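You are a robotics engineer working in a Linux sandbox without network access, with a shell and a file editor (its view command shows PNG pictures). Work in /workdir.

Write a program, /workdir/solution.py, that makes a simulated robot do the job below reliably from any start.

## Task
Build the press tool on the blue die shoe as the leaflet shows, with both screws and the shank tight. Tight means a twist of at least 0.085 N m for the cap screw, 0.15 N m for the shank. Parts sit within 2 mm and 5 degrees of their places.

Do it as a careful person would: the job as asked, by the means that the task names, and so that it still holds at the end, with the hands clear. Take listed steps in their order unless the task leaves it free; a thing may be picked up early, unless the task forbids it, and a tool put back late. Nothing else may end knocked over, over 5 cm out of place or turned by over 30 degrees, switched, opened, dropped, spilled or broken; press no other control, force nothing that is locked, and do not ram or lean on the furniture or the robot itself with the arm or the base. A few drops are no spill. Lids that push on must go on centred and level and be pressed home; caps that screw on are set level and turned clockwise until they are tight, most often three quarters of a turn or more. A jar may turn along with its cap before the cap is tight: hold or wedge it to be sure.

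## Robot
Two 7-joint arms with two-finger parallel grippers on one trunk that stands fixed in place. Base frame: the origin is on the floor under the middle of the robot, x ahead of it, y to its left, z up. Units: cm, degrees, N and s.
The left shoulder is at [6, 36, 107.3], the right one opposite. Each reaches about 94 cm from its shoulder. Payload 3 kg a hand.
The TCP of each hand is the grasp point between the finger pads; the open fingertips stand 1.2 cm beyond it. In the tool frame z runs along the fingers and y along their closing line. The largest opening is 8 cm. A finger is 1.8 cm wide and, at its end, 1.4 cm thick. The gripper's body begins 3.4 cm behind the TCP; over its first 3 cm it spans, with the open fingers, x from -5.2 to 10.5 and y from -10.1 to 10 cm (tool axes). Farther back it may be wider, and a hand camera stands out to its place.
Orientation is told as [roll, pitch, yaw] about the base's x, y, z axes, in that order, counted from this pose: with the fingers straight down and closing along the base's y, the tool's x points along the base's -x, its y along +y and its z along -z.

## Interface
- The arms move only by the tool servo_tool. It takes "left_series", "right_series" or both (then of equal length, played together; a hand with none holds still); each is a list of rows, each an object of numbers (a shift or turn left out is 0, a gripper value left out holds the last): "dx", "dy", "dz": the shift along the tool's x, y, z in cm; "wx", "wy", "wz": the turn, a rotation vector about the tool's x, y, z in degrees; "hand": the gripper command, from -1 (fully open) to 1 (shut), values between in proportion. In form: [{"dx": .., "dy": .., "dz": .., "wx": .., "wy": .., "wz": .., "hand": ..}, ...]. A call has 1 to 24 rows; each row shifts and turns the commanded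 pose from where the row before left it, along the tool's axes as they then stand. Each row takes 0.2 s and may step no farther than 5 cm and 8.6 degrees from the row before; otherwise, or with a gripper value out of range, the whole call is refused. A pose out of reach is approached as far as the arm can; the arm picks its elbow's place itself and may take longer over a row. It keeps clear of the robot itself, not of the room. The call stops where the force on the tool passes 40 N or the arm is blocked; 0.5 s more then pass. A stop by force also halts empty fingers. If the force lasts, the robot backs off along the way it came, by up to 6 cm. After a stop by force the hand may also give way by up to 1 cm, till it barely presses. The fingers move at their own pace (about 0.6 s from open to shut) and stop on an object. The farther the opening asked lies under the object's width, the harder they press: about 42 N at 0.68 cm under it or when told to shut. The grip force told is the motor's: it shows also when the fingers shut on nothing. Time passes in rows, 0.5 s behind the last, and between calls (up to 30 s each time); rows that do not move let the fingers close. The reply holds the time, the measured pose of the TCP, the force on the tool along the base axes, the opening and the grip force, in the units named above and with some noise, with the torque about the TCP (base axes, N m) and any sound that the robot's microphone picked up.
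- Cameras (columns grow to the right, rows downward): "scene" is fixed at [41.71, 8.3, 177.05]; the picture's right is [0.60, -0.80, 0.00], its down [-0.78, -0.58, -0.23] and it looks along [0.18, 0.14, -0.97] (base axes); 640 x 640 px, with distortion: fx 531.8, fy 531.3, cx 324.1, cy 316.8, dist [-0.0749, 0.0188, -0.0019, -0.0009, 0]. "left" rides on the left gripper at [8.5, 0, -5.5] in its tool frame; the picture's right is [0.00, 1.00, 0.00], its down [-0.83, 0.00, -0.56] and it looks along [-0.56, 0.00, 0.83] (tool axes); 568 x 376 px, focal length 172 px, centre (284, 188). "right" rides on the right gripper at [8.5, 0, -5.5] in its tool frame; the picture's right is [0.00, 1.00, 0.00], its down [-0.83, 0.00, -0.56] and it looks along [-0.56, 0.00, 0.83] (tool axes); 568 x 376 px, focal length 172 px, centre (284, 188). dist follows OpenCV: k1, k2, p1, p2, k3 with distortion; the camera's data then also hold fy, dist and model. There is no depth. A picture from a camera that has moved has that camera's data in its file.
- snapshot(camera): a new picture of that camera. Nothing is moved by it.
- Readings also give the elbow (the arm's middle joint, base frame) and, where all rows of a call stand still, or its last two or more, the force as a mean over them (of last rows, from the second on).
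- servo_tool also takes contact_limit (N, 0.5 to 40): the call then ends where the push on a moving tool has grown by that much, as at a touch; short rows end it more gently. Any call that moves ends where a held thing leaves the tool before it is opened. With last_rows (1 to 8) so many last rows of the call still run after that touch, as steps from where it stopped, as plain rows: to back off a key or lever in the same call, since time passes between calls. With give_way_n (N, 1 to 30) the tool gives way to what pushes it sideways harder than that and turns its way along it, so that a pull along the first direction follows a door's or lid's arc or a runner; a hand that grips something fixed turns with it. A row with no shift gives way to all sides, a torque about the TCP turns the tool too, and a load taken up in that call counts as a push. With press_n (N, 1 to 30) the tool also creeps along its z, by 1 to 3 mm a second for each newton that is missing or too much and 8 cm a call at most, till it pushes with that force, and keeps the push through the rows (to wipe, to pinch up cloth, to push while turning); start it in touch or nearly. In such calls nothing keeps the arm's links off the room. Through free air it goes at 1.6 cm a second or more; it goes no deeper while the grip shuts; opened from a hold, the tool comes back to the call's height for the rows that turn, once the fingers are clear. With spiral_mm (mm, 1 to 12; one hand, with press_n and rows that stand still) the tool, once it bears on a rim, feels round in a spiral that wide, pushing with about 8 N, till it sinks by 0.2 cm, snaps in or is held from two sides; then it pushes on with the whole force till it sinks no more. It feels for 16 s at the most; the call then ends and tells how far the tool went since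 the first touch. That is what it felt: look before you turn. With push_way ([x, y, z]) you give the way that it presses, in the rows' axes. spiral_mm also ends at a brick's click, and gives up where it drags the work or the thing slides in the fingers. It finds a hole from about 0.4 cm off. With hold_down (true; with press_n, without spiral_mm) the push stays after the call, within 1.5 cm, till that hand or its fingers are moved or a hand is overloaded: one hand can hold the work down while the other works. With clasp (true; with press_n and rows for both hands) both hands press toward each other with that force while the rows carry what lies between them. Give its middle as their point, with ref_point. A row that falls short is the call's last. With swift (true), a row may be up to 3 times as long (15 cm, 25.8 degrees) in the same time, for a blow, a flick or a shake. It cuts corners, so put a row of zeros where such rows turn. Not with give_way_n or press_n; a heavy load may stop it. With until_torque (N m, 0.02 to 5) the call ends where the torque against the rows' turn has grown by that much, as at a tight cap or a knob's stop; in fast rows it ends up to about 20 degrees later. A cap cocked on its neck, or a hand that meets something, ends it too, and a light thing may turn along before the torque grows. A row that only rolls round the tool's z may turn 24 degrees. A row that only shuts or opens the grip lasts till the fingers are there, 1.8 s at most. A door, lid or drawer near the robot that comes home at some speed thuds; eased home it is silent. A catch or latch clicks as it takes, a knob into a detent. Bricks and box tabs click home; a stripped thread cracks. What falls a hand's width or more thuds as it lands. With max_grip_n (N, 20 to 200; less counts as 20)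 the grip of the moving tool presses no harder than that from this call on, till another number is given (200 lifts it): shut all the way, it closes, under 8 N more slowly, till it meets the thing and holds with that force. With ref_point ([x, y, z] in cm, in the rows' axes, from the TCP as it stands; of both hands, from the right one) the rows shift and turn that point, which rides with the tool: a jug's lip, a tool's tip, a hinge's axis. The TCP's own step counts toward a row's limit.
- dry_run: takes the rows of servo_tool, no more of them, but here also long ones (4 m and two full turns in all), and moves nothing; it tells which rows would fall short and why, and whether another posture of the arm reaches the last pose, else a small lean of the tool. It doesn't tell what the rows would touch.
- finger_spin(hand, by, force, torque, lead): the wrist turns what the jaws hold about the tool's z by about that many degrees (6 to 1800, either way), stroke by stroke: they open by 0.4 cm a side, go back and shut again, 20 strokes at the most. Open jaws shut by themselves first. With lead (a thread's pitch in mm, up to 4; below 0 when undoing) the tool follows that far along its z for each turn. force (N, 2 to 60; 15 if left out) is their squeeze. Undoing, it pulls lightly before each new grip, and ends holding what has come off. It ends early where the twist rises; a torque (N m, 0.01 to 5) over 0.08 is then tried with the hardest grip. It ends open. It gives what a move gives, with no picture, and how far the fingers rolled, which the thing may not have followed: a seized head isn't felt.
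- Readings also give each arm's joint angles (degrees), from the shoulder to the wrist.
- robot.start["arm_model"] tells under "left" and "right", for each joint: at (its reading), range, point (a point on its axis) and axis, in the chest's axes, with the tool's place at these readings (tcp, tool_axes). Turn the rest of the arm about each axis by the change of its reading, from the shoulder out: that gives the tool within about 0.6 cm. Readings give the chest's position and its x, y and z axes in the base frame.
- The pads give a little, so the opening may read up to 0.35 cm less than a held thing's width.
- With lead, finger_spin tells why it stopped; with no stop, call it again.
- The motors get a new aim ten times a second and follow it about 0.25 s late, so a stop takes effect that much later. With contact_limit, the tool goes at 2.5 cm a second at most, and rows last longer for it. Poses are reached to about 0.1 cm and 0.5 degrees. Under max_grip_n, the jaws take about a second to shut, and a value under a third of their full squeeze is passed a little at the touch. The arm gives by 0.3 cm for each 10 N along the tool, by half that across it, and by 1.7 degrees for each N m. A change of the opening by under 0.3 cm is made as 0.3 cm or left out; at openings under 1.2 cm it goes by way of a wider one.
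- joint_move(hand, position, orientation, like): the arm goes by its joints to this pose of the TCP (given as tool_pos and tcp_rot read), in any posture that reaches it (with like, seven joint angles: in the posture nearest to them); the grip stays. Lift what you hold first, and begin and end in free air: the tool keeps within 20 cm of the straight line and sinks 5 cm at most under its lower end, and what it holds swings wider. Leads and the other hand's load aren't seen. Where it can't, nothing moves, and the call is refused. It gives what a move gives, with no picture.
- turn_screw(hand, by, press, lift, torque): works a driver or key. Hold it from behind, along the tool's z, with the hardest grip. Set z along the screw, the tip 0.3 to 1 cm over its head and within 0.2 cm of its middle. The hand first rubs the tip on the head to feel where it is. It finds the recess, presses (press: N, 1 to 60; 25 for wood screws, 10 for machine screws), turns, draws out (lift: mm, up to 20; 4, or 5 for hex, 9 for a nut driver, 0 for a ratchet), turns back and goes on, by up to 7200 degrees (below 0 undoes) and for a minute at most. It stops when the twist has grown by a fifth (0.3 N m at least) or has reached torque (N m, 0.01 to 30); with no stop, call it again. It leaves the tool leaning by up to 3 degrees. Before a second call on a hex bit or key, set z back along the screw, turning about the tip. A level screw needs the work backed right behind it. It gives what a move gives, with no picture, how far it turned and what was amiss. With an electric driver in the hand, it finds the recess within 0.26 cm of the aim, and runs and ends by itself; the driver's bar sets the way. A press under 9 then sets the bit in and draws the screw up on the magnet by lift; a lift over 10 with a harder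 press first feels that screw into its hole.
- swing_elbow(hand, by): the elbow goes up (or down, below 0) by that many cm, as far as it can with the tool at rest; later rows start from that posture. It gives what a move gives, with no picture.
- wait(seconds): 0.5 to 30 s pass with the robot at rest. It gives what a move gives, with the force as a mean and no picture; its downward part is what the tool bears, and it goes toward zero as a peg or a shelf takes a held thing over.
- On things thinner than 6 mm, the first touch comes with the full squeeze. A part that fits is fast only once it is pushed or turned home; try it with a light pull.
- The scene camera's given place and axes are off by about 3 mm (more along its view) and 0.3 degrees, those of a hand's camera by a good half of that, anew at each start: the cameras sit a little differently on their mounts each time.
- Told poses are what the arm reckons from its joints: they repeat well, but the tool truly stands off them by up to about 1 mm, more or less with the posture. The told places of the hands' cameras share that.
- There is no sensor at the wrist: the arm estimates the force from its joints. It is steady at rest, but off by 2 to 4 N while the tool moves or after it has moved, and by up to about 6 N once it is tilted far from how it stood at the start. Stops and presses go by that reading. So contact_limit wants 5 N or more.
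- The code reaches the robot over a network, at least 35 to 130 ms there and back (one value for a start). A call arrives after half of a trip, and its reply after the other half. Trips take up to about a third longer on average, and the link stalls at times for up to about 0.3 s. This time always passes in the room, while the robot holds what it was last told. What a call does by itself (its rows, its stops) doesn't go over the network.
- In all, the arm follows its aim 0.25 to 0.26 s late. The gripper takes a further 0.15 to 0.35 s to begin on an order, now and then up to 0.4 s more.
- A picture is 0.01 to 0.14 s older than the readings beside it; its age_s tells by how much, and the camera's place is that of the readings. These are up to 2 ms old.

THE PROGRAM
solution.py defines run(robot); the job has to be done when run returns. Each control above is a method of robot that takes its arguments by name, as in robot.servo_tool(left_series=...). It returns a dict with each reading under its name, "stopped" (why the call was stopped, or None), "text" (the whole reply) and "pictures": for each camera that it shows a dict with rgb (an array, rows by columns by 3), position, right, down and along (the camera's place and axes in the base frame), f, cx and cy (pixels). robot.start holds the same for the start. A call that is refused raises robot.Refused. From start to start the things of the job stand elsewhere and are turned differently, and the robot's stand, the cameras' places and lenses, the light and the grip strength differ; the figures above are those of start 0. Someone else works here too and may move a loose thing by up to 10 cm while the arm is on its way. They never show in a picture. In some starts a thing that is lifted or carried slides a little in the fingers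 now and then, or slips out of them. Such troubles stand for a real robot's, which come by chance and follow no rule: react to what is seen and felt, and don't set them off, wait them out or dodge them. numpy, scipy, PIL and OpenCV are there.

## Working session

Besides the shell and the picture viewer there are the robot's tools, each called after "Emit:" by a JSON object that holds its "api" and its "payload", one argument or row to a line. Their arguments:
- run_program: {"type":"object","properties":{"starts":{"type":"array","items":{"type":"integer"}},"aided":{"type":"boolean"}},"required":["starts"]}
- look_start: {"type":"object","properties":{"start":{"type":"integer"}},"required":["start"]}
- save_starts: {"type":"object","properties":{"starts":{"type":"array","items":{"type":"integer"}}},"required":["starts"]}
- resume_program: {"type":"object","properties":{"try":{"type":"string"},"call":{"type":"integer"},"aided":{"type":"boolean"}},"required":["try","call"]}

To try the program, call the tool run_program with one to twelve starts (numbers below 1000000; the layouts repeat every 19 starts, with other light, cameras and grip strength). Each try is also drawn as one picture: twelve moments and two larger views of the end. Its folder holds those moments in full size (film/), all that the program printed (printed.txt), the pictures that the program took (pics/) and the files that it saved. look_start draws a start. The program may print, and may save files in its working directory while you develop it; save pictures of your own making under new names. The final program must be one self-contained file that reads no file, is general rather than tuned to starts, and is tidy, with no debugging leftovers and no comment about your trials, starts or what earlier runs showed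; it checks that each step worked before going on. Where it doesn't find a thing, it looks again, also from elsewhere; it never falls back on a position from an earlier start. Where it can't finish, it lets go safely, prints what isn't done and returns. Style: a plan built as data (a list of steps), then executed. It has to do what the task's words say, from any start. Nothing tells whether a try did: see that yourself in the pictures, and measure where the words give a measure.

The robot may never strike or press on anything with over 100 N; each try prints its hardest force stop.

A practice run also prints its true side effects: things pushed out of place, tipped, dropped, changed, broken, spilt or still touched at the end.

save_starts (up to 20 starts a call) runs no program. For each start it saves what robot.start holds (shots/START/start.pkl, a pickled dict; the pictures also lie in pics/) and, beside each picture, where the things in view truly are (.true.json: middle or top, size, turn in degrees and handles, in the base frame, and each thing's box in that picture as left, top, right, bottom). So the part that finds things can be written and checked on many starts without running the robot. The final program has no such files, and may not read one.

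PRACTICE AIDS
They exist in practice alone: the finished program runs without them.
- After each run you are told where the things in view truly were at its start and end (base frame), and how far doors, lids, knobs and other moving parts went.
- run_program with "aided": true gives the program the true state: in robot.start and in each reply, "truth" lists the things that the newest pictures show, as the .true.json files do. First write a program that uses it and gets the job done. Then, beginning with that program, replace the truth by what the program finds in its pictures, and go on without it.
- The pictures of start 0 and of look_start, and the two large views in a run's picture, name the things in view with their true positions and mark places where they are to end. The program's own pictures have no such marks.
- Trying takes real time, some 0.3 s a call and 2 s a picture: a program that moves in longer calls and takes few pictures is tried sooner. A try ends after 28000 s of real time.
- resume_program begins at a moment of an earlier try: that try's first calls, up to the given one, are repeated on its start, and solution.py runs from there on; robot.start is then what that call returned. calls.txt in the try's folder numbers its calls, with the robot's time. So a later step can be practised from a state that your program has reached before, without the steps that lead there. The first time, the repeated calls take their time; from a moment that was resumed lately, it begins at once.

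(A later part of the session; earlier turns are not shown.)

```bash
cd /workdir && cat src/c_vision.py
```

```text
# ---------------------------------------------------------------------------------------- seeing

# Edges on the camera's side of a finger, as (y beyond the pad's face, z) pairs in the tool frame.
FINGER_FACE_X = 0.88
FINGER_EDGES = [((0.91, 0.7), (0.91, -0.45), 10), ((1.42, 0.7), (1.42, -0.45), 10),
                ((0.98, 0.91), (1.32, 0.91), 4), ((1.68, -0.84), (2.53, -2.04), 10),
                ((2.62, -2.5), (2.62, -3.1), 6), ((-0.2, -1.52), (0.1, -1.52), 3)]


def finger_boxes(opening):
    """The fingers as (lowest corner, highest corner) in the tool frame."""
    half = opening / 2
    boxes = [((-0.9, half, -0.7), (0.9, half + 1.45, 1.2)), ((-1.0, half + 0.8, -1.6), (1.0, half + 2.2, -0.7)),
             ((-1.1, half + 1.1, -3.5), (1.1, half + 2.65, -1.6))]
    return boxes + [((a[0], -b[1], a[2]), (b[0], -a[1], b[2])) for a, b in boxes]


def finger_outline(opening):
    return joined([line(*[(FINGER_FACE_X, side * (opening / 2 + y), z) for y, z in (a, b)], count)
                   for a, b, count in FINGER_EDGES for side in (-1, 1)])


def sample(image, pixels, how=cv2.INTER_LINEAR):
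    if not pixels.size:
        return np.zeros(pixels.shape[:-1] + image.shape[2:], image.dtype)
    flat = np.clip(pixels, -99, 9999).astype(np.float32).reshape(-1, pixels.shape[-2], 2)
    return cv2.remap(image, flat, None, how).reshape(pixels.shape[:-1] + image.shape[2:])


class View:
    """A picture with its camera. A hand's picture also knows the tool's pose and opening."""

    def __init__(self, picture, camera_in_tool=None, mount=np.zeros(6), opening=0.0):
        self.rgb = np.asarray(picture["rgb"])[..., :3].astype(np.float32)
        u, _, v = np.linalg.svd(np.array([picture[k] for k in ("right", "down", "along")], float).T)
        self.told = Pose(np.array(picture["position"], float), u @ v)
        self.focal = np.array([picture["f"], picture.get("fy", picture["f"])], float)
        self.centre = np.array([picture["cx"], picture["cy"]], float) - 0.5
        self.dist = np.array(picture.get("dist", np.zeros(5)), float)
        self.hsv = cv2.cvtColor(cv2.GaussianBlur(self.rgb, (0, 0), 0.7) / 255, cv2.COLOR_RGB2HSV)
        self.free = np.zeros(self.rgb.shape[:2], np.uint8)
        self.free[3:-3, 3:-3] = 1
        self.opening = opening
        self.remount(mount)
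        self.tool = camera_in_tool and self.told @ camera_in_tool.inverse()
        if self.tool:
            for low, high in finger_boxes(opening) + [((-2, -30, -9), (2, 30, -3.7))]:
                self.cover(self.tool.out(np.stack(np.meshgrid(*zip(low, high)), -1).reshape(-1, 3)))

    def remount(self, mount):
        self.camera = self.told @ Pose(mount[:3], turn(mount[3:]))

    def cover(self, points):
        """Leaves what lies behind the hull of these points out of all measuring."""
        hull = cv2.convexHull(np.round(self.project(points)).astype(np.int32))
        cv2.fillConvexPoly(self.free, hull, 0)
        cv2.polylines(self.free, [hull], True, 0, 3)

    def project(self, points):
        q = self.camera.into(points)
        xy = q[..., :2] / np.maximum(q[..., 2:], 0.3)
        if self.dist.any():
            k1, k2, p1, p2, k3 = self.dist
            x, y = xy[..., 0], xy[..., 1]
            r = np.minimum(x * x + y * y, 2.0)
            gain = 1 + k1 * r + k2 * r ** 2 + k3 * r ** 3
            xy = np.stack([x * gain + 2 * p1 * x * y + p2 * (r + 2 * x * x),
                           y * gain + 2 * p2 * x * y + p1 * (r + 2 * y * y)], -1)
        return xy * self.focal + self.centre

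    def at_height(self, pixels, z):
        flat = ((np.asarray(pixels, float) - self.centre) / self.focal).reshape(-1, 1, 2)
        flat = cv2.undistortPoints(flat, np.eye(3), self.dist).reshape(-1, 2)
        rays = np.c_[flat, np.ones(len(flat))] @ self.camera.axes.T
        return self.camera.pos + rays * (z - self.camera.pos[2]) / np.minimum(rays[:, 2:], -1e-3)

    def scale(self, point):
        """Pixels to the cm at a point."""
        return self.focal[0] / max(self.camera.into(point)[2], 1.0)

    def shows(self, points):
        return sample(self.free, self.project(points), cv2.INTER_NEAREST) > 0

    def mask(self, colour):
        hue, sat, value = np.moveaxis(self.hsv, -1, 0)
        green = (hue > 105) & (hue < 185) & (sat > 0.22)
        light = np.median(value[green]) if green.any() else 0.3
        grey = ~green & (sat < 0.28) & ~((hue > 195) & (hue < 235) & (sat > 0.22))
        rules = {"green": lambda: green,
                 "grey": lambda: grey,
                 "white": lambda: grey & (value > 1.4 * light),
                 "blue": lambda: (hue > 190) & (hue < 240) & (sat > 0.16),
                 "yellow": lambda: (hue > 39) & (hue < 62) & (sat > 0.5),
                 "brass": lambda: (hue > 35) & (hue < 85) & (sat > 0.38),
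                 "orange": lambda: (hue > 13) & (hue < 30) & (sat > 0.68),
                 "red": lambda: ((hue < 16) | (hue > 340)) & (sat > 0.38)}
        return (rules[colour]() & (self.free > 0)).astype(np.float32)

    def share(self, colour, points):
        """The share of these points that has the colour, of those that show."""
        seen = points[self.shows(points)]
        return float(sample(self.mask(colour), self.project(seen)).mean()) if len(seen) else 0.0

    def normals(self, points, tangents):
        pixels = self.project(points)
        along = unit(self.project(points + 0.01 * tangents) - pixels)
        return pixels, along, along[:, ::-1] * [-1, 1]

    def edges(self, points, tangents, reach, masked=True):
        """For each model point the nearest strong edge across it: pixel, normal and weight."""
        pixels, along, across = self.normals(points, tangents)
        steps = np.arange(-reach - 1.5, reach + 1.51, 0.5)
        grid = pixels[:, None] + steps[None, :, None] * across[:, None]
        profile = sum(sample(self.rgb, grid + k * along[:, None], cv2.INTER_CUBIC) for k in (-1, 0, 1)) / 3
        slope = np.linalg.norm(profile[:, 3:] - profile[:, :-3], axis=2)
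        steps = (steps[3:] + steps[:-3]) / 2
        peaks = (slope[:, 1:-1] >= slope[:, 2:]) & (slope[:, 1:-1] >= slope[:, :-2])
        best = 1 + np.argmax((slope * np.exp(-0.5 * (steps / reach) ** 2))[:, 1:-1] * peaks, 1)
        a, b, c = (slope[np.arange(len(best)), best + k] for k in (-1, 0, 1))
        good = (b >= a) & (b >= c) & (b > 6) & (self.shows(points) | (not masked))
        offset = good * (steps[best] + 0.25 * (a - c) / np.minimum(a - 2 * b + c, -1e-3))
        return pixels + offset[:, None] * across, across, good * np.minimum(b / 25, 1)


def seen_outline(view, kind, pose, others=()):
    """The part's edges in the base frame, without those that other things hide."""
    points, tangents = outline(kind, pose.into(view.camera.pos))
    points, shows = pose.out(points), np.ones(len(points), bool)
    for other in others:
        shows &= ~other.hides(points, view.camera.pos)
    return points[shows], tangents[shows] @ pose.axes.T


def edge_score(view, points, tangents, shifts):
    """How well an outline lies on the picture's edges, for each of the shifts."""
    smooth = cv2.GaussianBlur(view.rgb, (0, 0), 0.8)
    pixels = view.project(points[None] + shifts[:, None])
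    across = view.normals(points, tangents)[2].astype(np.float32)
    slope = sum(sample(cv2.Sobel(smooth, -1, 1 - k, k, scale=1 / 8), pixels) * across[None, :, k, None]
                for k in (0, 1))
    strength = np.linalg.norm(slope, axis=2)
    shows = sample(view.free, pixels, cv2.INTER_NEAREST)
    return np.where(shows, strength / (strength + 7), 0.25).mean(1)


def search(view, kind, pose, spread, turns=(0,), others=(), frame=None):
    """Lays the part's outline on the picture's edges, by shifts across and turns about the z of frame."""
    frame = frame or Pose(pose.pos)
    steps = np.linspace(-spread, spread, 2 * int(np.clip(spread * view.scale(frame.pos) / 1.2, 2, 16)) + 1)
    shifts = np.stack(np.meshgrid(steps, steps, [0.0]), -1).reshape(-1, 3) @ frame.axes.T
    found = [(0.0, pose)]
    for angle in turns:
        trial = frame @ upright(0, 0, 0, angle) @ frame.inverse() @ pose
        points, tangents = seen_outline(view, kind, trial, others)
        if len(points) >= 6:
            score = edge_score(view, points, tangents, shifts)
            found.append((score.max(), trial.shifted(shifts[score.argmax()])))
    return max(found, key=lambda entry: entry[0])[1]


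def refine(views, kind, pose, slack, start=None, others=(), frame=None):
    """Fits a part's pose to the edges in the views; gives it with the share of edges that agree.

    slack tells how far it may be from pose: three shifts and three turns, along and about the
    axes of frame.
    """
    frame = frame or Pose(pose.out([0, 0, kind.height]))
    slack = np.asarray(slack, float)
    free = slack > 0
    inside = frame.inverse() @ pose

    def posed(x):
        change = np.zeros(6)
        change[free] = x
        return frame @ Pose(change[:3], turn(change[3:])) @ inside

    def misses(x):
        trial = posed(x)
        return np.concatenate([((view.project(trial.out(points)) - pixels) * across).sum(1)
                               for view, points, pixels, across, _ in found])

    first = frame.inverse() @ (start or pose) @ inside.inverse()
    x = np.r_[first.pos, turn_of(first.axes)][free]
    zoom = max(view.scale(corner) for view in views for corner in pose.out(skin(kind)[[0, -1]])) / 25
    for reach in (6.0, 3.0, 2.0, 1.5)[int(zoom < 1):]:
        found = []
        for view in views:
            points, tangents = seen_outline(view, kind, posed(x), others)
            keep = view.shows(points)
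            if keep.sum() >= 6:
                found.append((view, posed(x).into(points[keep]), *view.edges(points[keep], tangents[keep], reach)))
        if not found:
            return pose, 0.0
        weight = np.concatenate([entry[-1] for entry in found])
        for _ in range(4):
            miss = misses(x)
            slopes = np.stack([(misses(x + step) - miss) / 1e-3 for step in 1e-3 * np.eye(len(x))], 1)
            trust = slopes.T * (weight / (1 + (miss / (reach / 4)) ** 2))
            prior = 1 / slack[free] ** 2
            x = x - np.linalg.solve(trust @ slopes + np.diag(prior), trust @ miss + prior * x)
    return posed(x), float(np.mean((np.abs(misses(x)) < 1.0) & (weight > 0.3)))


class Chart:
    """A grid over the bench, on which pictures are laid as if seen from straight above."""

    def __init__(self, low=(36, -62), high=(112, 72), cell=0.33):
        self.cell = cell
        self.xy = np.stack(np.meshgrid(*[np.arange(a, b, cell) for a, b in zip(low, high)]), -1)

    def points(self, z):
        return np.dstack([self.xy, np.full(self.xy.shape[:2], z)])

    def paint(self, views, colour, z):
        """For each cell, in how many views it has the colour and in how many it shows."""
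        pixels = [view.project(self.points(z)) for view in views]
        return (sum(sample(view.mask(colour), at) for view, at in zip(views, pixels)),
                sum(sample(view.free.astype(np.float32), at) for view, at in zip(views, pixels)))

    def matches(self, image, pattern, size, yaws, apart, most):
        """The best places and turns for pattern(x, y), a function that gives weights."""
        steps = np.arange(-int(size / self.cell), int(size / self.cell) + 1) * self.cell
        x, y = np.meshgrid(steps, steps)
        scores = np.array([cv2.filter2D(image, -1, pattern(x * c + y * s, y * c - x * s).astype(np.float32),
                                        borderType=cv2.BORDER_CONSTANT) for c, s, _ in map(heading, yaws)])
        best = scores.max(0)
        for _ in range(most):
            cell = np.unravel_index(best.argmax(), best.shape)
            yield float(best[cell]), upright(*self.xy[cell], TABLE, yaws[scores[:, cell[0], cell[1]].argmax()])
            best[np.linalg.norm(self.xy - self.xy[cell], axis=-1) < apart] = -1


def find_boxes(views, kind, foot, chart, most=3):
    """Poses of level box-shaped parts of this kind with their foot at that height, best first."""
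    def pattern(x, y):
        beyond = np.maximum(np.abs(x) - kind.box[0] / 2, np.abs(y) - kind.box[1] / 2)
        inner, rim = beyond < 0, (beyond > 0.3) & (beyond < 2)
        return inner / inner.sum() - rim / rim.sum()

    coloured, shown = chart.paint(views, kind.colour, foot + kind.height)
    found = []
    for match, pose in chart.matches(coloured / np.maximum(shown, 1), pattern, kind.box[0] / 2 + 4,
                                     np.arange(-180, 0, 5), kind.box[1], most):
        if match > 0.4:
            pose = pose.shifted((foot - TABLE) * UP)
            body = pose.out(skin(kind))
            view = max(views, key=lambda v: v.shows(body).mean() ** 3 / np.linalg.norm(v.camera.pos - pose.pos))
            pose = search(view, kind, pose, 1.3, np.arange(-6, 7, 1.5))
            pose, support = refine([view], kind, pose, (1, 1, 0.1, 0, 0, 5))
            if support > 0.5:
                found.append((match + support, pose))
    return [pose for _, pose in sorted(found, key=lambda entry: -entry[0])]


def find_blobs(views, kind):
    """Where patches of a small part's colour and size put its foot on the bench, surest first."""
    low, high, radius = kind.drums[-1]
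    votes = []
    for view in views:
        mask = cv2.morphologyEx(view.mask(kind.colour).astype(np.uint8), cv2.MORPH_CLOSE, np.ones((3, 3)))
        count, labels, stats, middles = cv2.connectedComponentsWithStats(mask)
        green = view.mask("green")
        for label in range(1, count):
            area = stats[label, cv2.CC_STAT_AREA]
            spot = view.at_height(middles[label], TABLE + 0.4 * low + 0.6 * high)[0]
            size = area * unit(view.camera.into(spot))[2] / view.scale(spot) ** 2 / (2 * radius * (high - low))
            if area > 8 and 0.25 < size < 1.9 and 36 < spot[0] < 104 and abs(spot[1]) < 66:
                away = cv2.distanceTransform((labels != label).astype(np.uint8), cv2.DIST_L2, 3)
                on_bench = green[(away > 2) & (away < 3 + 0.8 * view.scale(spot))].mean()
                steepness = unit(view.camera.pos - spot)[2]
                votes.append((spot[:2], (on_bench + 0.02) * min(size, 1) * steepness ** 2))
    found = []
    while votes:
        lead = max(votes, key=lambda vote: vote[1])[0]
        spots, weights = zip(*[vote for vote in votes if np.linalg.norm(vote[0] - lead) < 1.8])
        votes = [vote for vote in votes if np.linalg.norm(vote[0] - lead) >= 1.8]
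        found.append((sum(weights), upright(*np.average(spots, 0, weights), TABLE)))
    return [pose for weight, pose in sorted(found, key=lambda entry: -entry[0]) if weight > 0.15]


LEAFLET_WIDTH, LEAFLET_SLOPE = 42.0, np.array([0.0, 14.0, 26.6])


def find_leaflets(views, chart):
    """The middle of the lower edge of each leaflet; its y points to where the leaflet leans."""
    def pattern(x, y):
        sheet = (np.abs(x) < LEAFLET_WIDTH / 2) & (y > 0) & (y < 2)
        rim = (np.abs(x) < LEAFLET_WIDTH / 2 + 4) & (y > -2) & (y < 2) & ~sheet
        return rim / rim.sum() - sheet / sheet.sum()

    green, shown = chart.paint(views, "green", TABLE)
    found = []
    for match, pose in chart.matches(np.minimum(green, 1), pattern, 26, np.arange(-135, -44, 2), 25, 4):
        beside = pose.out([(side * (LEAFLET_WIDTH / 2 + 3), y, 0) for side in (-1, 1) for y in (1, 2, 3)])
        sheet = pose.out([(x, 2, 0) for x in range(-18, 19, 3)])
        if match > 0.7 and max(view.share("green", beside) - view.share("green", sheet) for view in views) > 0.6:
            found.append(pose)
    return found


def leaflet_skin(pose):
    return pose.out([LEAFLET_SLOPE * up + [x, 0, 0] for up in np.linspace(0, 1, 16)
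                     for x in np.linspace(-LEAFLET_WIDTH / 2, LEAFLET_WIDTH / 2, 22)])
```

```bash
cd /workdir && cat src/d_arm.py src/e_bench.py
```

```text
# ---------------------------------------------------------------------------------------- moving

# The hand without its fingers, as (lowest corner, highest corner) in the tool frame.
HAND_BOXES = [((-2.0, -10.2, -6), (2.0, 10.2, -3.4)), ((-3.2, -10.4, -10.5), (3.2, 10.4, -6)),
              ((-5.25, -1.7, -8.5), (-2.9, 1.7, -4.4)), ((7.0, -1.3, -8), (10.6, 1.3, -4.7)),
              ((2, -0.6, -10), (7, 0.6, -7))]
WIDEST = 8.0


def hand_clearance(tool, opening, points, wrist):
    """How near the fingers, and the rest of the hand and wrist, come to the points and the bench."""
    def gap(boxes, near):
        low, high = np.array(boxes).transpose(1, 0, 2)[:, :, None]
        local = tool.into(near)
        return np.linalg.norm(np.maximum(np.maximum(low - local, local - high), 0), axis=2).min(initial=9.0)

    def lowest(boxes):
        return tool.pos[2] + (np.array(boxes) * tool.axes[2]).min(1).sum(1).min()

    fingers = finger_boxes(opening)
    balls = [(tool.out([0, 0, -12]), 5.0), (tool.out([0, 0, -17]), 6.0), (wrist, 7.0)]
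    return gap(fingers, points[points[:, 2] > lowest(fingers) - 0.05]) * (lowest(fingers) > TABLE), min(
        gap(HAND_BOXES, points), lowest(HAND_BOXES) - TABLE,
        *[np.linalg.norm(points - middle, axis=1).min(initial=middle[2] - TABLE) - radius for middle, radius in balls])


class Hand:
    """One arm with its gripper and camera."""

    def __init__(self, robot, side):
        self.robot, self.side = robot, side
        self.sign = 1 if side == "left" else -1
        self.reply = robot.start
        model = robot.start["arm_model"][side]
        joints = np.array(model["point"], float)
        self.shoulder = joints[1] + robot.start["chest position"]
        self.arm_length = np.linalg.norm(joints[3] - joints[1]) + np.linalg.norm(joints[4] - joints[3])
        to_tool, last_axis = np.array(model["tcp"]) - joints[5], np.array(model["axis"][6])
        self.wrist_back = abs(to_tool @ last_axis)
        self.wrist_aside = np.linalg.norm(np.cross(to_tool, last_axis))
        self.aim = self.pose
        self.camera_in_tool = self.pose.inverse() @ View(robot.start["pictures"][side]).told
        self.mount = np.zeros(6)

    def read(self, name):
        return np.array(self.reply[f"{self.side}_{name}"], float)

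    @property
    def pose(self):
        turned = Rotation.from_euler("xyz", self.read("tcp_rot"), degrees=True).as_matrix()
        return Pose(self.read("tool_pos"), turned @ FINGERS_DOWN)

    @property
    def opening(self):
        return float(self.read("grip_width"))

    def wrist(self, tool):
        """Where the wrist is when it lies as near to the shoulder as it can."""
        toward = unit(tool.into(self.shoulder) * [1, 1, 0])
        return tool.out(self.wrist_aside * toward - self.wrist_back * UP)

    def spare_reach(self, tool):
        return self.arm_length - np.linalg.norm(self.wrist(tool) - self.shoulder)

    def within_reach(self, tool, spare=0.8):
        """The pose, drawn level toward the shoulder as far as the arm needs it."""
        for _ in range(3):
            tool = tool.shifted(max(spare - self.spare_reach(tool), 0) * unit((self.shoulder - tool.pos) * [1, 1, 0]))
        return tool

    def easy_yaw(self, point):
        """The yaw at which the last joint is in the middle of its range."""
        return bearing(point - self.shoulder) - 55 * self.sign

    def yaw_of(self, tool):
        easy = self.easy_yaw(tool.pos)
        return easy + wrap(bearing(tool.axes[:, 1]) - 90 - easy)

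    def way(self, start, end, step, swing=8.0):
        """Poses along a straight line, turning the way that the last joint allows."""
        yaws = self.yaw_of(start), self.yaw_of(end)
        first, last = turn([0, 0, -yaws[0]]) @ start.axes, turn([0, 0, -yaws[1]]) @ end.axes
        tip = turn_of(first.T @ last)
        count = int(np.ceil(max(np.linalg.norm(end.pos - start.pos) / step,
                                (abs(yaws[1] - yaws[0]) + np.linalg.norm(tip)) / swing, 1)))
        return [Pose(start.pos + t * (end.pos - start.pos),
                     turn([0, 0, yaws[0] + t * (yaws[1] - yaws[0])]) @ first @ turn(t * tip))
                for t in np.arange(1, count + 1) / count]

    def follow(self, poses, opening=None, **options):
        """Plays the poses as rows; gives the reason of a stop, if any."""
        for begin in range(0, len(poses), 24):
            rows = []
            for pose in poses[begin:begin + 24]:
                change = self.aim.inverse() @ pose
                rows.append(dict(zip(("dx", "dy", "dz", "wx", "wy", "wz"),
                                     np.round([*change.pos, *turn_of(change.axes)], 5).tolist())))
                if opening is not None:
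                    rows[-1]["hand"] = float(np.clip(1 - 2 * opening / WIDEST, -1, 1))
                self.aim = pose
            self.reply = self.robot.servo_tool(**{f"{self.side}_series": rows}, **options)
            if self.reply["stopped"]:
                self.aim = self.pose
                return self.reply["stopped"]
        return None

    def move(self, *goals, step=4.0, opening=None, point=(0, 0, 0)):
        """Goes through free air, and learns by how much the arm misses its aim at that tool point."""
        poses = [self.aim]
        for goal in goals:
            poses += [self.within_reach(pose, 0.2) for pose in self.way(poses[-1], goal, step)]
        poses[-1:] = self.way(poses[-2], poses[-1], 1.5, 4.0) + poses[-1:]
        stopped = self.follow(poses[1:], opening)
        if stopped or np.linalg.norm(self.pose.pos - self.aim.pos) > 1.2:
            self.aim = self.pose
            raise Trouble(f"the {self.side} arm did not get there: {stopped or 'it fell short'}")
        axes = self.aim.axes @ turn(0.25 * turn_of(self.aim.axes.T @ self.pose.axes))
        self.aim = Pose(0.4 * self.aim.out(point) + 0.6 * self.pose.out(point) - axes @ point, axes)

    def settle(self, goal):
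        """Creeps level till the readings agree with the goal."""
        for _ in range(6):
            miss, twist = (goal.pos - self.pose.pos) * [1, 1, 0], turn_of(goal.axes @ self.pose.axes.T) * UP
            if np.linalg.norm(miss) < 0.03 and abs(twist[2]) < 0.35:
                break
            self.follow([Pose(self.aim.pos + 0.8 * miss, turn(0.8 * twist) @ self.aim.axes)])

    def back_off(self, by, step=0.7):
        """Draws back from where it has pressed or turned, and takes its aim from where it comes to rest."""
        self.follow(self.way(self.aim, self.aim.shifted(by), step))
        self.aim = self.pose

    def feel(self, *goals, limit=7.0, step=0.3):
        """Goes slowly by the goals till the push has grown by limit; tells whether it touched."""
        legs = zip((self.aim,) + goals, goals)
        return bool(self.follow([pose for leg in legs for pose in self.way(*leg, step)], contact_limit=limit))

    def roll(self, start, angle, rate=22.0):
        """Poses from start that only turn about the tool's z."""
        count = int(np.ceil(abs(angle) / rate))
        return [start @ upright(0, 0, 0, angle * k / count) for k in range(count + 1)]

    def fingers(self, opening, **options):
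        self.follow([self.aim] * 2, opening, **options)
        return self.opening

    def look(self):
        picture = self.robot.snapshot(camera=self.side)["pictures"][self.side]
        return View(picture, self.camera_in_tool, self.mount, self.opening)

    def calibrate(self, views, shoe):
        """Finds how the camera sits on the hand from the fingers and the shoe; gives the shoe's pose."""
        def shoe_at(x):
            return Pose(shoe.pos + x[6:9], turn([0, 0, x[9]]) @ shoe.axes)

        def misses(x):
            parts = [0.4 * x / slack]
            for view, points, on_shoe, pixels, across, weight in found:
                view.remount(x[:6])
                seen = view.project(shoe_at(x).out(points) if on_shoe else points)
                parts.append(((seen - pixels) * across).sum(1) * weight)
            return np.concatenate(parts)

        slack = np.array([0.25] * 3 + [0.17] * 3 + [1, 1, 0.06, 2])
        x = np.zeros(10)
        for reach, with_shoe in ((6, False), (4, False), (2, False), (3, True), (2, True), (1.5, True)):
            found = []
            for view in views:
                view.remount(x[:6])
            if with_shoe and not x[6:].any():
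                shoe = search(views[0], SHOE, shoe, 1.0, np.arange(-3, 3.1, 0.75))
            for view in views:
                points, tangents = finger_outline(view.opening)
                points, tangents = view.tool.out(points), tangents @ view.tool.axes.T
                found.append((view, points, False, *view.edges(points, tangents, reach, masked=False)))
                if with_shoe:
                    points, tangents = seen_outline(view, SHOE, shoe_at(x))
                    found.append((view, shoe_at(x).into(points), True, *view.edges(points, tangents, reach)))
            x = least_squares(misses, x, loss="soft_l1", f_scale=0.25, max_nfev=10).x
            x[6:] *= with_shoe
        self.mount = x[:6]
        return shoe_at(x)


# ------------------------------------------------------------------------------ knowing the bench

PLATE_REST = TABLE + 1.4
HIGH = TABLE + 29.0
LEANS = (0, 8, -8, 14, -14, 20, -20, 27, -27, -34, -42)
TAKING_GAP, LEAVING_GAP = 1.5, 0.7    # how much wider than a part the fingers open


@dataclass(eq=False)
class Grasp:
    hand: Hand
    thing: Thing
    hold: Pose       # the tool in the thing's frame
    cost: float


class Bench:
    """What stands where, and how the hands get about between it."""

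    def __init__(self, robot):
        self.robot = robot
        self.hands = [Hand(robot, "left"), Hand(robot, "right")]
        self.chart = Chart()
        self.things = []
        self.leaflets = []
        self.shoe = None

    def loose(self, kind):
        return [thing for thing in self.things if thing.kind is kind and not thing.built]

    def built(self, kind):
        return [thing for thing in self.things if thing.kind is kind and thing.built]

    def obstacles(self, but=()):
        return np.vstack([thing.pose.out(skin(thing.kind)) for thing in self.things if thing not in but]
                         + [leaflet_skin(pose) for pose in self.leaflets] + [np.zeros((0, 3))])

    def overview(self, aside=0.0):
        """Pictures of the whole bench from both hands and from the scene camera."""
        views = []
        for hand in sorted(self.hands, key=lambda h: h.aim.pos[2]):
            for x in (70, 54):
                self.travel(hand, Pose(np.array([x - aside, 2 + 24 * hand.sign + aside, HIGH]), tool_axes(0)),
                            opening=WIDEST)
                views.append(hand.look())
        return views, View(self.robot.snapshot(camera="scene")["pictures"]["scene"])

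    def survey(self, aside=0.0):
        """Finds anew all that is not built in yet."""
        views, scene = self.overview(aside)
        self.leaflets = find_leaflets(views + [scene], self.chart) or self.leaflets
        if self.shoe is None:
            for pose in find_boxes(views, SHOE, TABLE, self.chart)[:1]:
                self.shoe = Thing(SHOE, pose, built=True)
                self.things.append(self.shoe)
        self.things = [thing for thing in self.things if thing.built]
        for pose in find_boxes(views, BLOCK, TABLE, self.chart)[:1]:
            self.add_block(views, pose)
        self.add_plates(views)
        for kind in (BUSH, SPRING):
            poses = [pose for pose in find_blobs(views + [scene], kind) if not self.taken(pose.pos)]
            self.things += [Thing(kind, pose) for pose in poses[:2 - len(self.built(kind))]]
        for pose in find_blobs(views + [scene], DRIVER)[:1]:
            view = max(views, key=lambda v: v.shows(pose.out(skin(STAND))).mean() ** 3 * v.scale(pose.pos))
            stand = search(view, STAND, pose, 2.0, range(0, 90, 3), [Thing(DRIVER, pose)])
            self.things += [Thing(STAND, stand), Thing(DRIVER, stand @ DRIVER_IN_STAND)]

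    def taken(self, point):
        """Whether a known flat thing covers this place."""
        return any(thing.kind.box and (np.abs(thing.pose.into(point)[:2]) < np.divide(thing.kind.box, 2)).all()
                   for thing in self.things)

    def add_block(self, views, pose):
        def stocked(block):
            return [Thing(kind, block.pose @ upright(*place), holder=block) for kind, place in BLOCK_PLACES]

        def evidence(thing):
            scores = []
            for view in near:
                points, tangents = seen_outline(view, thing.kind, thing.pose, [thing.holder])
                scores.append(edge_score(view, points, tangents, nudges).max())
            return np.mean(scores)

        near = sorted(views, key=lambda view: np.linalg.norm(view.camera.pos - pose.pos))[:2]
        nudges = np.array([(x, y, 0) for x in np.arange(-0.4, 0.5, 0.2) for y in np.arange(-0.4, 0.5, 0.2)])
        block = max((Thing(BLOCK, pose @ upright(0, 0, 0, yaw)) for yaw in (0, 180)),
                    key=lambda trial: sum(map(evidence, stocked(trial))))
        self.things.append(block)
        for kind in (PILLAR, PUNCH, SCREW, SHANK):
            stock = sorted((thing for thing in stocked(block) if thing.kind is kind), key=evidence)
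            self.things += stock[len(self.built(kind)):]

    def add_plates(self, views):
        def brightness(pose):
            points = pose.out([(x, y, 1.0) for x in (-5, -2.6, 0, 2.6, 5) for y in (-1, 1)])
            return np.median(np.concatenate([sample(view.hsv, view.project(points))[view.shows(points), 2]
                                             for view in views]))

        for kinds in ((BRIDGE,), (PUNCH_PLATE, STRIPPER)):
            kinds = [kind for kind in kinds if not self.built(kind)]
            if kinds:
                poses = [pose for pose in find_boxes(views, kinds[0], PLATE_REST, self.chart, 4)
                         if not self.taken(pose.pos)]
                self.things += [Thing(*pair) for pair in zip(kinds, sorted(poses[:len(kinds)], key=brightness))]

    def travel(self, hand, goal, hang=1.2, load=None, **options):
        """Up, over all that is near the way, and down to the goal. The load hangs that far under the TCP."""
        start = hand.aim
        points = self.obstacles([load])
        route = np.linspace(start.pos, goal.pos, 12)[:, None, :2]
        away = np.linalg.norm(points[None, :, :2] - route, axis=2).min(0)
        reach = 5.5 + (load.kind.box[0] / 2 - 3 if load and load.kind.box else 0)
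        dip = max(max(-(pose.axes @ corner)[2] for corner in ((10.6, 0, -4.7), (-5.25, 0, -4.4), (0, 0, -3.4)))
                  for pose in (start, goal))
        height = max(points[away < reach, 2].max(initial=TABLE) + hang + 1.5,
                     points[away < 12, 2].max(initial=TABLE) + dip + 1.5, start.pos[2], goal.pos[2])
        hand.move(*[Pose(np.r_[pose.pos[:2], height], pose.axes) for pose in (start, goal)], goal, **options)

    def make_room(self, hand):
        """Parks the other hand high up at its own side."""
        other = self.hands[hand.sign > 0]
        spot = np.array([58, self.shoe.pose.pos[1] + (46 if other.sign > 0 else -40), HIGH + 2])
        if np.linalg.norm(other.aim.pos - spot) > 3:
            self.travel(other, Pose(spot, tool_axes(0)))

    def stance_cost(self, hand, tool, opening, points):
        """How awkward a tool pose is; infinite where it is out of reach or too near to something."""
        spare = min(hand.spare_reach(tool), hand.spare_reach(tool.shifted(8 * UP)))
        twist = abs(hand.yaw_of(tool) - hand.easy_yaw(tool.pos))
        if spare < 0.45 or twist > 135:
            return np.inf
        fingers, body = hand_clearance(tool, opening, points, hand.wrist(tool))
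        if fingers < 0.08 or body < 0.4:
            return np.inf
        return 4 * max(1.5 - spare, 0) + (twist / 90) ** 2 + 12 * max(0.6 - fingers, 0) + 4 * max(1.6 - body, 0)

    def best_stance(self, hand, thing, pose, hold, spare_opening, points=None):
        """The cheapest tool pose that holds the thing at pose, turned any way that it may be, with its cost."""
        points = self.obstacles([thing]) if points is None else points
        points = points[np.linalg.norm(points - pose.pos, axis=1) < 30]
        tools = [pose @ upright(0, 0, 0, yaw) @ hold for yaw in thing.kind.turns]
        return min(((self.stance_cost(hand, tool, thing.kind.width + spare_opening, points), tool) for tool in tools),
                   key=lambda stance: stance[0])

    def plan_grasp(self, thing, *goals, leans=LEANS):
        """The best way to take a thing and bring it to the goals without a new grip, or None."""
        kind, points = thing.kind, self.obstacles([thing])
        best = None
        for lean in leans:
            axes = tool_axes(0, lean)
            corner_drop = max(np.abs(axes[2]) @ [0.9, 0, 1.2] - 1.2, 0)
            hold = Pose(np.array([-0.35 if kind.box else 0, 0, kind.grip + corner_drop]), axes)
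            for hand in self.hands:
                cost = abs(lean) / 3
                if best is None or cost < best.cost:
                    pick_cost, pick = self.best_stance(hand, thing, thing.pose, hold, TAKING_GAP, points)
                    cost += pick_cost
                    for goal in goals:
                        if np.isfinite(cost):
                            cost += self.best_stance(hand, thing, goal, hold, LEAVING_GAP, points)[0]
                    if cost < (best.cost if best else np.inf):
                        best = Grasp(hand, thing, thing.pose.inverse() @ pick, cost)
        return best
```

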